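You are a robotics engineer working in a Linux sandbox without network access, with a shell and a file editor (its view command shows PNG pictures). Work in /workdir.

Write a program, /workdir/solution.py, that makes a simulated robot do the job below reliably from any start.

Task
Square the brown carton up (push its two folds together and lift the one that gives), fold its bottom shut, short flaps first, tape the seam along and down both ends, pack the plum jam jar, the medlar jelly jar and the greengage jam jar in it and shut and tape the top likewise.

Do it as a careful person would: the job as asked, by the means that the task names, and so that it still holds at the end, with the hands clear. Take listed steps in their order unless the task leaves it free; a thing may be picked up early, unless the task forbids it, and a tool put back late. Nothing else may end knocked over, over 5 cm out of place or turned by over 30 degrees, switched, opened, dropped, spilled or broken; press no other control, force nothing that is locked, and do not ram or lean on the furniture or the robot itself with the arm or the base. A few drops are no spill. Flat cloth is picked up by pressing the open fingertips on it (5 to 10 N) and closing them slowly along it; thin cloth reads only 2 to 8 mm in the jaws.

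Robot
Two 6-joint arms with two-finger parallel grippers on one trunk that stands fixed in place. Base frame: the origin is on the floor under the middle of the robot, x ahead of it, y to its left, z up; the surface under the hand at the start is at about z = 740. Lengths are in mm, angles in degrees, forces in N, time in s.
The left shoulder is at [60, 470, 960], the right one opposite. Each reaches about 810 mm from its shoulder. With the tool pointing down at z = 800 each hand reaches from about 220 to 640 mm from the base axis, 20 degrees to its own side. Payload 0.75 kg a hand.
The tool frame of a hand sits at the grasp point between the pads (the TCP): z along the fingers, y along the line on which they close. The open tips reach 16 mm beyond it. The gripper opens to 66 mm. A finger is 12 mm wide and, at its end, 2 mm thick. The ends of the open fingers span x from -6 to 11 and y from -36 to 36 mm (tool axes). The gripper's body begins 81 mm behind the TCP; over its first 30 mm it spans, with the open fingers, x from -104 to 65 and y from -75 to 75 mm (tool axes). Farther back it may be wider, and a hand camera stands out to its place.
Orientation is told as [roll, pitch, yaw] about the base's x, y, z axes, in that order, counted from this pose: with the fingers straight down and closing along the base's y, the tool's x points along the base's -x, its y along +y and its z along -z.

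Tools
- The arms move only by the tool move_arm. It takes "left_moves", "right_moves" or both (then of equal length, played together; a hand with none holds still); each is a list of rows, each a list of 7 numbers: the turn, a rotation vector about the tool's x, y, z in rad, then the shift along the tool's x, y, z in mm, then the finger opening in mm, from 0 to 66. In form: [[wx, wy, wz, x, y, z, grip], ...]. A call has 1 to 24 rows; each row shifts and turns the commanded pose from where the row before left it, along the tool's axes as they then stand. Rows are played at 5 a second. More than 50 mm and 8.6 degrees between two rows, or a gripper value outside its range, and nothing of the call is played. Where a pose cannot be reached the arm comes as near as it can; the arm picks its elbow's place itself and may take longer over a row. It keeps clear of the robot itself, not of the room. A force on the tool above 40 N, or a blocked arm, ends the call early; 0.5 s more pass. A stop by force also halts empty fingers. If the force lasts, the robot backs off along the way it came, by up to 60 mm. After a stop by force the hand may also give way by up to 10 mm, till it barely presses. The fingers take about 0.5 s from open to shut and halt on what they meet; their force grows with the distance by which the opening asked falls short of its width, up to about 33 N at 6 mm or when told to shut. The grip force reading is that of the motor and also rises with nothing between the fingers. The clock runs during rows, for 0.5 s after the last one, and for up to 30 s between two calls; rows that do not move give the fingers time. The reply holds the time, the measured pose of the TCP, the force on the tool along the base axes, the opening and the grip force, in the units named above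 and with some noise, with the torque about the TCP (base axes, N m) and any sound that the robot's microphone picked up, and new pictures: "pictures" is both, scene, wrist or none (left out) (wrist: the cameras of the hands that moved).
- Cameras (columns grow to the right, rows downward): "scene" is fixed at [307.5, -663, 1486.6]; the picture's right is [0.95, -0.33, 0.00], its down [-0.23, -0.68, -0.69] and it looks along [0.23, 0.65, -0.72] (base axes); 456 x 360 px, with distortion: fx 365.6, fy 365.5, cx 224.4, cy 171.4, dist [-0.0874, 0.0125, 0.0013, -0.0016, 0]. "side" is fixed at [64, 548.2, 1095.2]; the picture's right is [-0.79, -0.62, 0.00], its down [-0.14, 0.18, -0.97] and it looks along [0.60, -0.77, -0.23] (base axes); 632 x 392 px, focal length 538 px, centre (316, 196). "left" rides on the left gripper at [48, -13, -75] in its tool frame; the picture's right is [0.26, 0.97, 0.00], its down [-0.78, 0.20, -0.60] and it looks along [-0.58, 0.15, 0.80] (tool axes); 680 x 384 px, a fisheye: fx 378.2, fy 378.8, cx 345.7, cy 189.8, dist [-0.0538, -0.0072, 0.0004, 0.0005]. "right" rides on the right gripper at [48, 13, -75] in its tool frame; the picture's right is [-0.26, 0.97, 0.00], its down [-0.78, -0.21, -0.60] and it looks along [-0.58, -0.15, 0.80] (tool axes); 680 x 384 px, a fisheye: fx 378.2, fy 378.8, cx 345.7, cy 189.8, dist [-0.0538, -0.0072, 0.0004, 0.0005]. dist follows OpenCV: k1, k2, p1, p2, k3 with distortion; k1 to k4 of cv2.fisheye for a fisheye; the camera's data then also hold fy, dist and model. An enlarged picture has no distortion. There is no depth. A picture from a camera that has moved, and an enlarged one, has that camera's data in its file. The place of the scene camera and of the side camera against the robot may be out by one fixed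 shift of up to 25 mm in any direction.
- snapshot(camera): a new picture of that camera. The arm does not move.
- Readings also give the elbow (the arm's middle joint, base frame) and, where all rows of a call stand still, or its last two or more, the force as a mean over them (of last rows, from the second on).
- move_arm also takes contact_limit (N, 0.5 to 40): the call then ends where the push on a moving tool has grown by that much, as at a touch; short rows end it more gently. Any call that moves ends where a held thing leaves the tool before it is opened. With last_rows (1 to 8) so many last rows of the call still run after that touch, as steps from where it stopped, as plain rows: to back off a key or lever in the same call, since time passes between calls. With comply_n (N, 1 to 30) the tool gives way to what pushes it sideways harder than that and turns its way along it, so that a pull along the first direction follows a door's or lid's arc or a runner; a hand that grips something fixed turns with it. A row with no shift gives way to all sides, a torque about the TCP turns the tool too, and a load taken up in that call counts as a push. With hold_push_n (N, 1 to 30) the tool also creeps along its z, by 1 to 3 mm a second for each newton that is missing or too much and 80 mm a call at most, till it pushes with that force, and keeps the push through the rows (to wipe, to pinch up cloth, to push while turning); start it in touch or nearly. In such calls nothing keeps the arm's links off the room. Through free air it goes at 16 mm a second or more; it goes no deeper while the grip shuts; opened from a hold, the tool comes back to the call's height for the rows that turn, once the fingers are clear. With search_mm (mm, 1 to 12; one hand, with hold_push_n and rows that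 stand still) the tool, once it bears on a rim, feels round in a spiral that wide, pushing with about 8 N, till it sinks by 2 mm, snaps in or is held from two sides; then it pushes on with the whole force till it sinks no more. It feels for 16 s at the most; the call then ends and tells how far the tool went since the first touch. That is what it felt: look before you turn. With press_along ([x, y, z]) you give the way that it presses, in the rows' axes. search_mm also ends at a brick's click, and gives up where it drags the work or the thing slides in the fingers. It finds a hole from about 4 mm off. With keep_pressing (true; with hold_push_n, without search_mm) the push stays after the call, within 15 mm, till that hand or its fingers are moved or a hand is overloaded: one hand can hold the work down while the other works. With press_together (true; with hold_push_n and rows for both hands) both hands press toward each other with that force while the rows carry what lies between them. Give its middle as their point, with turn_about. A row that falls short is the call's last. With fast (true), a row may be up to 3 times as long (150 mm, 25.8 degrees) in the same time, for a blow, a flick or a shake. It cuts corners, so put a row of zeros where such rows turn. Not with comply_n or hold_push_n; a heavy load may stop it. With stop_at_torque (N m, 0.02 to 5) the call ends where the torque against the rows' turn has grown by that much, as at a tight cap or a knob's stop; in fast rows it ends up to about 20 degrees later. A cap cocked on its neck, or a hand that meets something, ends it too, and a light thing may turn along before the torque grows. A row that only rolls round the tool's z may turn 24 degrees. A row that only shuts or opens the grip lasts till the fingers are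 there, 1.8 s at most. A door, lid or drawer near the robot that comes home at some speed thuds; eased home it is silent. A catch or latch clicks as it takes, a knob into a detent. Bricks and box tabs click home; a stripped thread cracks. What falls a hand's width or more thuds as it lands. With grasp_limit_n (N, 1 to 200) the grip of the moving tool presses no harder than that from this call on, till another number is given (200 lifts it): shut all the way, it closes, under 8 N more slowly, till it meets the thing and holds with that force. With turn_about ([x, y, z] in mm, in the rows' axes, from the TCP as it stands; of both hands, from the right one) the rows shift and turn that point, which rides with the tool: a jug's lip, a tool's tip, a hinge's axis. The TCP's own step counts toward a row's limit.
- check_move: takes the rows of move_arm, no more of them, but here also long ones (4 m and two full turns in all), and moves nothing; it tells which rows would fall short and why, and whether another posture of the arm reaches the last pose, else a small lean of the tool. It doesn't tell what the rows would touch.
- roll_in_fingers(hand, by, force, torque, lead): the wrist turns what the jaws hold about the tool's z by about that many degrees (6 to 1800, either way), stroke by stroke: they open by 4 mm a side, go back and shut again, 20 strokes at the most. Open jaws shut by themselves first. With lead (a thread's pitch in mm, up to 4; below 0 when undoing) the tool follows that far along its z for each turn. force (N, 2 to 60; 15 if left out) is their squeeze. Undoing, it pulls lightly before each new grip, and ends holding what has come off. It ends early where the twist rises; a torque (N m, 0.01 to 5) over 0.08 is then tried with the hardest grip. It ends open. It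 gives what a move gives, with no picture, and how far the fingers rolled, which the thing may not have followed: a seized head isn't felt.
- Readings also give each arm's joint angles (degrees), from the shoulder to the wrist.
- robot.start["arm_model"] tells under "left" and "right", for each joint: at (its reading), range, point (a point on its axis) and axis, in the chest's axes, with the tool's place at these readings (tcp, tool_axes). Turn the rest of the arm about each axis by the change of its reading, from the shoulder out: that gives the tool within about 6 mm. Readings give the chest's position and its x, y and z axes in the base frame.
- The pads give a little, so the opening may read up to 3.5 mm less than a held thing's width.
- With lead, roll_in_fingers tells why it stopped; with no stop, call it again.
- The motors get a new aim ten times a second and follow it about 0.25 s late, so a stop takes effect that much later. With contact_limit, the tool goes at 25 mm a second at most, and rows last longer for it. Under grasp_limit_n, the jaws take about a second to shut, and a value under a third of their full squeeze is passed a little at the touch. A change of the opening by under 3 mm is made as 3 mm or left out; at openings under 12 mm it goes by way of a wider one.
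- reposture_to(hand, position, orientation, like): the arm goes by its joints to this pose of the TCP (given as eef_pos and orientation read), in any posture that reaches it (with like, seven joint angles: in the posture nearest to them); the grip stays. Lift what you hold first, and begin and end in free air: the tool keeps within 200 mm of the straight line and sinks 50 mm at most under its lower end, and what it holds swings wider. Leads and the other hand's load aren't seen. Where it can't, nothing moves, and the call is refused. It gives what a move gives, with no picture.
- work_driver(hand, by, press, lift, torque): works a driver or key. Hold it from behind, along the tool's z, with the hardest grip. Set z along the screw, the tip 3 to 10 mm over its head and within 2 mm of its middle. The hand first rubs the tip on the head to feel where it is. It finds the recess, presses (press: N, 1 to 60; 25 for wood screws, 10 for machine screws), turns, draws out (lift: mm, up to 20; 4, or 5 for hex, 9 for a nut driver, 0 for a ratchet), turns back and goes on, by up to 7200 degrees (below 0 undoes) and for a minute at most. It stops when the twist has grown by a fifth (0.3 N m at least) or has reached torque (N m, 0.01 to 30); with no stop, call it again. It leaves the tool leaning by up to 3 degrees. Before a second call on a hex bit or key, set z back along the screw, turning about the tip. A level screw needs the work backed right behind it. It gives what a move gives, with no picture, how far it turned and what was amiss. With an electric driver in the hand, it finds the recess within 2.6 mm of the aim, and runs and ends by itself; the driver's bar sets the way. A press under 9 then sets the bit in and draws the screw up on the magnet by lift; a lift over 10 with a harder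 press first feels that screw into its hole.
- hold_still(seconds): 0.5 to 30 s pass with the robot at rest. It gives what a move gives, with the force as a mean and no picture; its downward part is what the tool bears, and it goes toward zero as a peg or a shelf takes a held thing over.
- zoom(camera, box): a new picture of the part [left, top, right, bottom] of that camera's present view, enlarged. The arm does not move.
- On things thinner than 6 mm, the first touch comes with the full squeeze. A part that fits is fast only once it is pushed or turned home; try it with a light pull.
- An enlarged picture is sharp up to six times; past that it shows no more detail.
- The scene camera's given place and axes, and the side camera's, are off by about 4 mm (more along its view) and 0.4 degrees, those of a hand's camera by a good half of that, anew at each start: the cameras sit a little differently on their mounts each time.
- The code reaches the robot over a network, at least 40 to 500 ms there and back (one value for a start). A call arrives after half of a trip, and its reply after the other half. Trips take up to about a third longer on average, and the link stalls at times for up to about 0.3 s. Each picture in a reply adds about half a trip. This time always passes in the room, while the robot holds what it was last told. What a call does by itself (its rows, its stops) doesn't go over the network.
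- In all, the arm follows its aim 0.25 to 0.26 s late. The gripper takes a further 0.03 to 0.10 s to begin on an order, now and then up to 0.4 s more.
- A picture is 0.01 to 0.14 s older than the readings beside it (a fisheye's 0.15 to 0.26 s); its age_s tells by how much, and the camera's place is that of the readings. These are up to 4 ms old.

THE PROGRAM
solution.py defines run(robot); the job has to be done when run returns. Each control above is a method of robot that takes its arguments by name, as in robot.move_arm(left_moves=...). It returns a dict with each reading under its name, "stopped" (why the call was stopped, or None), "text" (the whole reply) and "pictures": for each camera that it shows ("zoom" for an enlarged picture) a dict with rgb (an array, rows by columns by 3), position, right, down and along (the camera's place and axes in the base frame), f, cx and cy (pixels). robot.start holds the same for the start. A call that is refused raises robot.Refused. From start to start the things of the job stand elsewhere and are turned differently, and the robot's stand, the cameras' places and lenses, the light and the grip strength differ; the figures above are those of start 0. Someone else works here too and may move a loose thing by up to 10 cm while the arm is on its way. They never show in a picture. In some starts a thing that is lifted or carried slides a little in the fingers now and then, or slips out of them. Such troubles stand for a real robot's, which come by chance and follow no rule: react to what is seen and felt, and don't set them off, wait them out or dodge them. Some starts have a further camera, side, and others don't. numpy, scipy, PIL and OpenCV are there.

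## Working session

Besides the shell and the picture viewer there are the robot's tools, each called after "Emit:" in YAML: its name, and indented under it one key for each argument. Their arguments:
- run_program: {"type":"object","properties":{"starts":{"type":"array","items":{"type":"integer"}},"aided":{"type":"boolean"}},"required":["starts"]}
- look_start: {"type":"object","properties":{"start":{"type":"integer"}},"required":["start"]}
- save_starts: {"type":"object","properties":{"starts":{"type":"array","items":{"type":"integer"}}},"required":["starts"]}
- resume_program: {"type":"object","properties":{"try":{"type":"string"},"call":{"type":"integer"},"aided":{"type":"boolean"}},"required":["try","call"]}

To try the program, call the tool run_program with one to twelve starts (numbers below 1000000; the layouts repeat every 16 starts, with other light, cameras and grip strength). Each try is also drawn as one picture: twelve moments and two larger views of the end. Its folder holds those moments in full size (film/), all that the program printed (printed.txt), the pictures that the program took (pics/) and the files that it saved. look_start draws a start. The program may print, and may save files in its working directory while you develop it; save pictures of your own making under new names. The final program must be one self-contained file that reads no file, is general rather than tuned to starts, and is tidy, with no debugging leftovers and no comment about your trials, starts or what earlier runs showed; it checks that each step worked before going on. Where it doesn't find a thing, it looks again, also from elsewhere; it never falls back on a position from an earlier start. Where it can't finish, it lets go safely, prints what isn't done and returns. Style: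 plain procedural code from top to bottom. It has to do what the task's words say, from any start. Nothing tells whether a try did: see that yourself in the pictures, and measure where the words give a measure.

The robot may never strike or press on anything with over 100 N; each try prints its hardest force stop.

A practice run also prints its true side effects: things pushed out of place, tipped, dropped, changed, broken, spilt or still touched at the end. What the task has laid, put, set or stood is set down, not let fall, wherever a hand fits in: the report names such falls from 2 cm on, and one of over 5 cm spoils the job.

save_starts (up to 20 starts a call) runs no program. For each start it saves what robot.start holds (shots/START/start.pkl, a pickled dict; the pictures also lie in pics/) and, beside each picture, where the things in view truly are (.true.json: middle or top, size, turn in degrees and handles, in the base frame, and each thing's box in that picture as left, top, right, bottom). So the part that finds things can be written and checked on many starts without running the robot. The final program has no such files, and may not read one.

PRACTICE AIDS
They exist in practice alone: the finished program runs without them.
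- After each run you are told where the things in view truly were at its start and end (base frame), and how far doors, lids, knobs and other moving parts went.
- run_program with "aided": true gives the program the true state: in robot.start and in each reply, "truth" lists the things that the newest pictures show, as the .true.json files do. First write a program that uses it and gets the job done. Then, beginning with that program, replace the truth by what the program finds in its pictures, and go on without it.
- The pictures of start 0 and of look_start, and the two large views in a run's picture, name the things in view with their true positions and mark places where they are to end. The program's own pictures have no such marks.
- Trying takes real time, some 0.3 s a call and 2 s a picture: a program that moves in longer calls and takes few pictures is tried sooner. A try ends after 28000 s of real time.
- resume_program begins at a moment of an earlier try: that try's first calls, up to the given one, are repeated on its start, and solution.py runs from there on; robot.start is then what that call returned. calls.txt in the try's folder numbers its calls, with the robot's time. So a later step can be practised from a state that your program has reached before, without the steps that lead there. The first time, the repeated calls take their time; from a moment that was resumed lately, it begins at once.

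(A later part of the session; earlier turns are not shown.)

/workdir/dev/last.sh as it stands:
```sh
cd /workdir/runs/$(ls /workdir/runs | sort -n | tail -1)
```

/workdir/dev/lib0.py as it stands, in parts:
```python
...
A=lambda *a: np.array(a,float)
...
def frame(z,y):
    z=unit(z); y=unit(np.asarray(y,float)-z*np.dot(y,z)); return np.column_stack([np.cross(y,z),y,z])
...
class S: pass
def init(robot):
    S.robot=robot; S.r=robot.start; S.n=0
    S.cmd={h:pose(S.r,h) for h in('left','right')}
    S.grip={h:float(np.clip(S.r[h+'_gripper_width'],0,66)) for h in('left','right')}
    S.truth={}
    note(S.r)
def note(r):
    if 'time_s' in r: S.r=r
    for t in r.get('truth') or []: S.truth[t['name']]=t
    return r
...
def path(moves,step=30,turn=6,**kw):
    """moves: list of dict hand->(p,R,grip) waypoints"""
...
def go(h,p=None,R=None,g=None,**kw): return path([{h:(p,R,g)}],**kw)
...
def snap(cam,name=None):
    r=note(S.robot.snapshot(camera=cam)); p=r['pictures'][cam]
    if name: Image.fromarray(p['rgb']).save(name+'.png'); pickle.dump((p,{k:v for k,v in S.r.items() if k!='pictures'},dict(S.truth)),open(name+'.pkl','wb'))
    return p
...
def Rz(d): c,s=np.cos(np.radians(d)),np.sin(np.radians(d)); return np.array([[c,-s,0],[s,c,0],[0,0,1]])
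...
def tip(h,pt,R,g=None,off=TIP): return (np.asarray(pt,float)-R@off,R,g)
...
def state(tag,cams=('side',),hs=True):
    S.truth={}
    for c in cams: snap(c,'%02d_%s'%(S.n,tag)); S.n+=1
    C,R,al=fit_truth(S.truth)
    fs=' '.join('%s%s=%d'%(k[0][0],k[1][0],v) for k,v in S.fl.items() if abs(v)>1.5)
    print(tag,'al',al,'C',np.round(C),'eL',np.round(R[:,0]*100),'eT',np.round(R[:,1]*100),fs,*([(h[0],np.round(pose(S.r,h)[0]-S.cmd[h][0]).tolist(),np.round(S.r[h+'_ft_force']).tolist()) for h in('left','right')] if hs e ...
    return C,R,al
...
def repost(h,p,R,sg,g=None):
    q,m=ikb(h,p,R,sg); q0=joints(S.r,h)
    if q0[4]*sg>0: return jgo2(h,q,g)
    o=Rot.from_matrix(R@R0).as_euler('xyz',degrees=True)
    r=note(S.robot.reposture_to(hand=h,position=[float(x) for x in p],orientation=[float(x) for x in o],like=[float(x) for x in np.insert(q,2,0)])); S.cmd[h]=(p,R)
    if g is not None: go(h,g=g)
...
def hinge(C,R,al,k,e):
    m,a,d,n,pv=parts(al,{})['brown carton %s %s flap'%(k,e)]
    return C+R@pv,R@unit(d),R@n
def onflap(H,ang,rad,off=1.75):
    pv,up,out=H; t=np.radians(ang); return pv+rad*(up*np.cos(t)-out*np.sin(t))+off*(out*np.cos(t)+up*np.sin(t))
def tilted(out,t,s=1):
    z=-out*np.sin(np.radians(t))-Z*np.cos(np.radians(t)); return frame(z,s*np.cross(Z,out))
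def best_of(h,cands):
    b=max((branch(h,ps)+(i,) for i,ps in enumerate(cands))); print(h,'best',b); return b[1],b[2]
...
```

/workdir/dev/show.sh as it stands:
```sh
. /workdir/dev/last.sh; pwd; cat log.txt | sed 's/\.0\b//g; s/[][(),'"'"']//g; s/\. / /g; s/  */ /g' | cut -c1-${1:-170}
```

View /workdir/v/a.png

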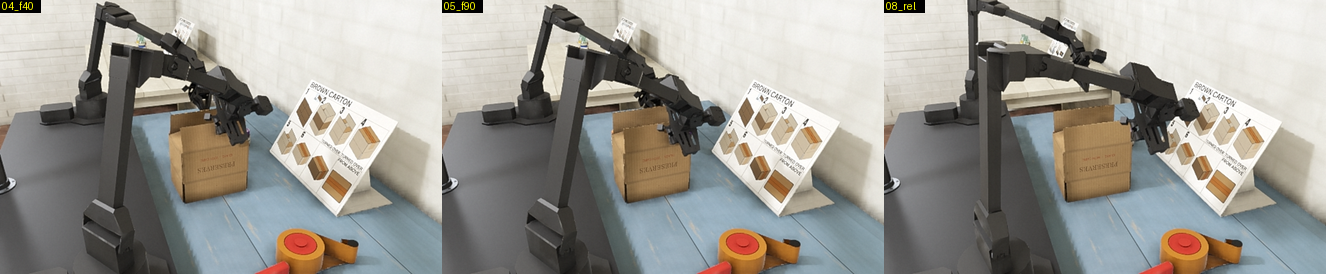

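```bash
cd /workdir; cat > dev/e12.py <<'EOF'
def run(robot):
    init(robot)
    C,R,al=state('s',('scene','side'))
    H={h:hinge(C,R,al,h,'bottom') for h in('left','right')}; sn={'left':1,'right':-1}
    def P(h,a,t=38,off=0,rad=52,s=None):
        Rt=tilted(H[h][2],t)@Rz(90*(s or sn[h]))
        return tip(h,onflap(H[h],a,rad,off)-Rt[:,0]*8,Rt,0,A(0,0,16))
    def press(hs,t,hold,tag,top=140):
        path([{h:P(h,60,t,rad=44) for h in hs}]); path([{h:P(h,a,t,off=-4,rad=44) for h in hs} for a in range(80,top+1,10)],step=6)
        for i in range(hold//30): note(robot.hold_still(seconds=30))
        state('at'+tag,hs=True)
        path([{h:P(h,a,t,rad=44) for h in hs} for a in range(120,19,-20)],step=8)
        path([{h:(S.cmd[h][0]+H[h][2]*100+80*Z,) for h in hs}]); state('rel'+tag,('scene','side'),hs=False)
    press(H,27,0,'0'); press(H,27,60,'60'); press(['right'],5,0,'deep',160); press(H,27,120,'120')
    note(robot.hold_still(seconds=30));note(robot.hold_still(seconds=30)); state('wait',('scene','side'),hs=False)
EOF
cat dev/lib0.py dev/e12.py > solution.py; python3 dev/fake.py runs/027_start4/08_wait.pkl
```

```text
(no output)
```

Emit:
resume_program:
  try: "027_start4"
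  call: 111
  aided: true

```text
start 4: the program ran to its end; ended at 515 s after 40 calls; force stops 0; side effects: none; picture: runs/029_start4/film.png
truly, at the start (base frame, mm): brown carton middle [395.0, 4.0, 742.0], turned -79.0 degrees; plum jam jar middle [576.0, 185.0, 772.0], turned -12.0 degrees; brown carton inside top [353.0, -4.0, 813.0], turned -79.0 degrees; medlar jelly jar middle [343.0, 278.0, 772.0], turned -140.0 degrees; greengage jam jar middle [433.0, 246.0, 772.0], turned 154.0 degrees; brown carton left bottom flap middle [310.0, 18.0, 748.0], turned to 0.0 degrees (shut 90.0, open 0.0); brown carton front bottom flap middle [312.0, -12.0, 742.0], turned to 0.0 degrees (shut 90.0, open 0.0); brown carton left wall middle [389.0, 33.0, 748.0], turned to 2.0 degrees (shut 90.0, open 0.0); brown carton back bottom flap middle [339.0, -149.0, 751.0], turned to 0.0 degrees (shut 90.0, open 0.0); brown carton back wall middle [421.0, -134.0, 751.0], turned to 178.0 degrees (shut 90.0, open 0.0); brown carton left top flap middle [467.0, 49.0, 748.0], turned to 0.0 degrees (shut 90.0, open 0.0); brown carton front top flap middle [477.0, 20.0, 742.0], turned to 0.0 degrees (shut 90.0, open 0.0); brown carton right bottom flap middle [348.0, -178.0, 744.0], turned to -0.0 degrees (shut 90.0, open 0.0); brown carton right wall middle [427.0, -163.0, 744.0], turned to 2.0 degrees (shut 90.0, open 0.0); brown carton back top flap middle [503.0, -118.0, 751.0], turned to 0.0 degrees (shut 90.0, open 0.0); brown carton right top flap middle [505.0, -148.0, 744.0], turned to -0.0 degrees (shut 90.0, open 0.0)
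truly, at the end (base frame, mm): brown carton middle [270.0, -68.0, 859.0], turned -99.0 degrees; plum jam jar middle [588.0, 198.0, 772.0], turned -12.0 degrees; brown carton inside top [341.0, -79.0, 901.0], turned -99.0 degrees; medlar jelly jar middle [343.0, 278.0, 772.0], turned -140.0 degrees; greengage jam jar middle [422.0, 259.0, 772.0], turned 161.0 degrees; brown carton right bottom flap middle [332.0, -149.0, 909.0], turned to 79.9 degrees (shut 90.0, open 0.0); brown carton back bottom flap middle [412.0, -98.0, 943.0], turned to -1.4 degrees (shut 90.0, open 0.0); brown carton right wall middle [324.0, -183.0, 859.0], turned to 87.2 degrees (shut 90.0, open 0.0); brown carton front bottom flap middle [271.0, -68.0, 943.0], turned to 0.4 degrees (shut 90.0, open 0.0); brown carton back wall middle [411.0, -97.0, 859.0], turned to 92.8 degrees (shut 90.0, open 0.0); brown carton left bottom flap middle [350.0, -17.0, 909.0], turned to 80.3 degrees (shut 90.0, open 0.0); brown carton left wall middle [357.0, 18.0, 859.0], turned to 87.2 degrees (shut 90.0, open 0.0); brown carton right top flap middle [324.0, -183.0, 779.0], turned to 0.0 degrees (shut 90.0, open 0.0); brown carton back top flap middle [411.0, -97.0, 775.0], turned to 0.1 degrees (shut 90.0, open 0.0); brown carton left top flap middle [357.0, 18.0, 779.0], turned to -0.0 degrees (shut 90.0, open 0.0); brown carton front top flap middle [271.0, -68.0, 775.0], turned to 1.2 degrees (shut 90.0, open 0.0)
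truly, parts that move: brown carton left bottom flap turns from 90 (shut) to 0 (open) degrees: 0 at the start, 0 to 131.2 on the way, 80.3 at the end; brown carton front bottom flap turns from 90 (shut) to 0 (open) degrees: 0 at the start, 0 to 0.4 on the way, 0.4 at the end; brown carton left wall turns from 90 (shut) to 0 (open) degrees: 2 at the start, 2 to 87.3 on the way, 87.2 at the end; brown carton back bottom flap turns from 90 (shut) to 0 (open) degrees: 0 at the start, -1.5 to 0 on the way, -1.4 at the end; brown carton back wall turns from 90 (shut) to 0 (open) degrees: 178 at the start, 92.7 to 178 on the way, 92.8 at the end; brown carton left top flap turns from 90 (shut) to 0 (open) degrees: 0 at the start, 0 to 0 on the way, -0 at the end; brown carton front top flap turns from 90 (shut) to 0 (open) degrees: 0 at the start, 0 to 3.4 on the way, 1.2 at the end; brown carton right bottom flap turns from 90 (shut) to 0 (open) degrees: -0 at the start, -0 to 133.8 on the way, 79.9 at the end
```

```bash
cd /workdir; sh dev/show.sh; . dev/last.sh; tail -1 calls.txt; tail -5 printed.txt
```

```text
/workdir/runs/029_start4
s al 87.2 C 352 -23 859 eL -8 -100 0 eT -0 0 -100 rb=78 lb=84 ft=1 l 0 0 0 2 -1 -1 r 0 0 0 3 1 1
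at0 al 87.3 C 350 -22 859 eL -8 -100 0 eT 0 -0 -100 rb=130 lb=131 ft=2 l -1 -10 14 3 -5 10 r 4 10 16 5 6 9
rel0 al 87.2 C 350 -23 859 eL -8 -100 0 eT -0 -0 -100 rb=78 lb=82 ft=1
at60 al 87.3 C 348 -23 859 eL -8 -100 -0 eT 0 0 -100 rb=129 lb=130 ft=3 l -2 -11 14 1 -4 6 r 2 10 16 2 5 9
rel60 al 87.2 C 349 -24 859 eL -8 -100 -0 eT 0 0 -100 rb=78 lb=83 ft=1
atdeep al 87.2 C 346 -63 859 eL -16 -99 0 eT 0 -0 -100 rb=133 lb=80 l 1 -3 -2 2 -2 -1 r 0 4 -2 5 5 1
reldeep al 87.2 C 346 -67 859 eL -16 -99 -0 eT -0 0 -100 rb=79 lb=80
at120 al 87.2 C 341 -82 859 eL -16 -99 0 eT -0 -0 -100 rb=109 lb=80 l 1 -1 4 -0 0 -0 r 1 2 4 -0 2 0
rel120 al 87.2 C 341 -83 859 eL -16 -99 -0 eT -0 0 -100 rb=79 lb=80
wait al 87.2 C 341 -83 859 eL -16 -99 -0 eT -0 0 -100 rb=79 lb=80
151 515.1 s snapshot
```

```bash
cd /workdir
grep -n snapshot runs/028_start4/calls.txt | tail -8 | tr '\n' ' '; cat > dev/e13.py <<'EOF'
def run(robot):
    init(robot)
    C,R,al=state('s',('scene','side'))
    H={h:hinge(C,R,al,k,'bottom') for h,k in(('left','back'),('right','front'))}; n=H['left'][2]; e=np.cross(n,Z); top=C+46.25*Z
    RH=frame(-Z*np.cos(.26)-n*np.sin(.26),-e)
    def hold(z): return tip('left',top+14*n+z*Z,RH,66,A(0,0,16))
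    def P(h,a,t=55,off=0,rad=48,s=1,along=-25):
        Rt=tilted(H[h][2],t)
        if Rt[:,0]@H[h][2]>0: Rt=Rt@Rz(180)
        return tip(h,onflap(H[h],a,rad,off)+along*e,Rt,0,A(0,0,16))
    sg,i=best_of('right',[[P('right',0,off=40),P('right',90)]]); p=P('right',0,off=40); repost('right',p[0]+60*Z,p[1],sg,0)
    sg,i=best_of('left',[[hold(110),hold(-12)]]); repost('left',*hold(110)[:2],sg,66)
    go('left',*hold(30)); snap('left','l0'); go('left',*hold(-12),step=6); state('hold')
    h='right'; go(h,*P(h,0,off=20)); path([{h:P(h,a,off=-6)} for a in range(0,51,10)],step=6); state('f50')
    path([{h:P(h,a,off=-6)} for a in range(60,91,10)],step=6); state('f90')
    go('left',g=50); go('left',hold(110)[0]+20*n,step=15); go('left',S.cmd['left'][0]+110*n)
    go(h,S.cmd[h][0]-4*Z); C,R,al=state('out'); H['left']=hinge(C,R,al,'back','bottom')
    h='left'; sg,i=best_of(h,[[P(h,0,off=40),P(h,90)]]); p=P(h,0,off=40); repost(h,p[0]+80*Z,p[1],sg,0)
    go(h,*P(h,0,off=20,along=20)); path([{h:P(h,a,off=-6,along=20)} for a in range(0,51,10)],step=6); state('f50')
    path([{h:P(h,a,off=-6,along=20)} for a in range(60,91,10)],step=6); state('f90')
    path([{h:(S.cmd[h][0]+H[h][2]*20+55*Z,) for h in H}],step=8)
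    path([{h:(S.cmd[h][0]+H[h][2]*130+60*Z,) for h in H}]); C,R,al=state('rel',('scene','side'))
EOF
cat dev/lib0.py dev/e13.py > solution.py; python3 dev/fake.py runs/028_start4/03_yawed.pkl
```

```text
113:113 217.6 s snapshot 125:125 243.2 s snapshot 126:126 243.6 s snapshot 131:131 253.9 s snapshot 133:133 256.9 s snapshot 136:136 276.6 s snapshot 139:139 282.1 s snapshot 140:140 282.6 s snapshot right best (15.5, 1, 0)
left best (15.5, 1, 0)
left best (15.5, 1, 0)
```

```bash
cd /workdir; ls; ls dev
```

```text
dev
pics
runs
shots
solution.py
start0
v
e1.py
e10.py
e11.py
e12.py
e13.py
e2.py
e3.py
e4.py
e5.py
e6.py
e6b.py
e7.py
e8.py
e9.py
fake.py
last.sh
lib0.py
mont.py
ortho.py
show.sh
```

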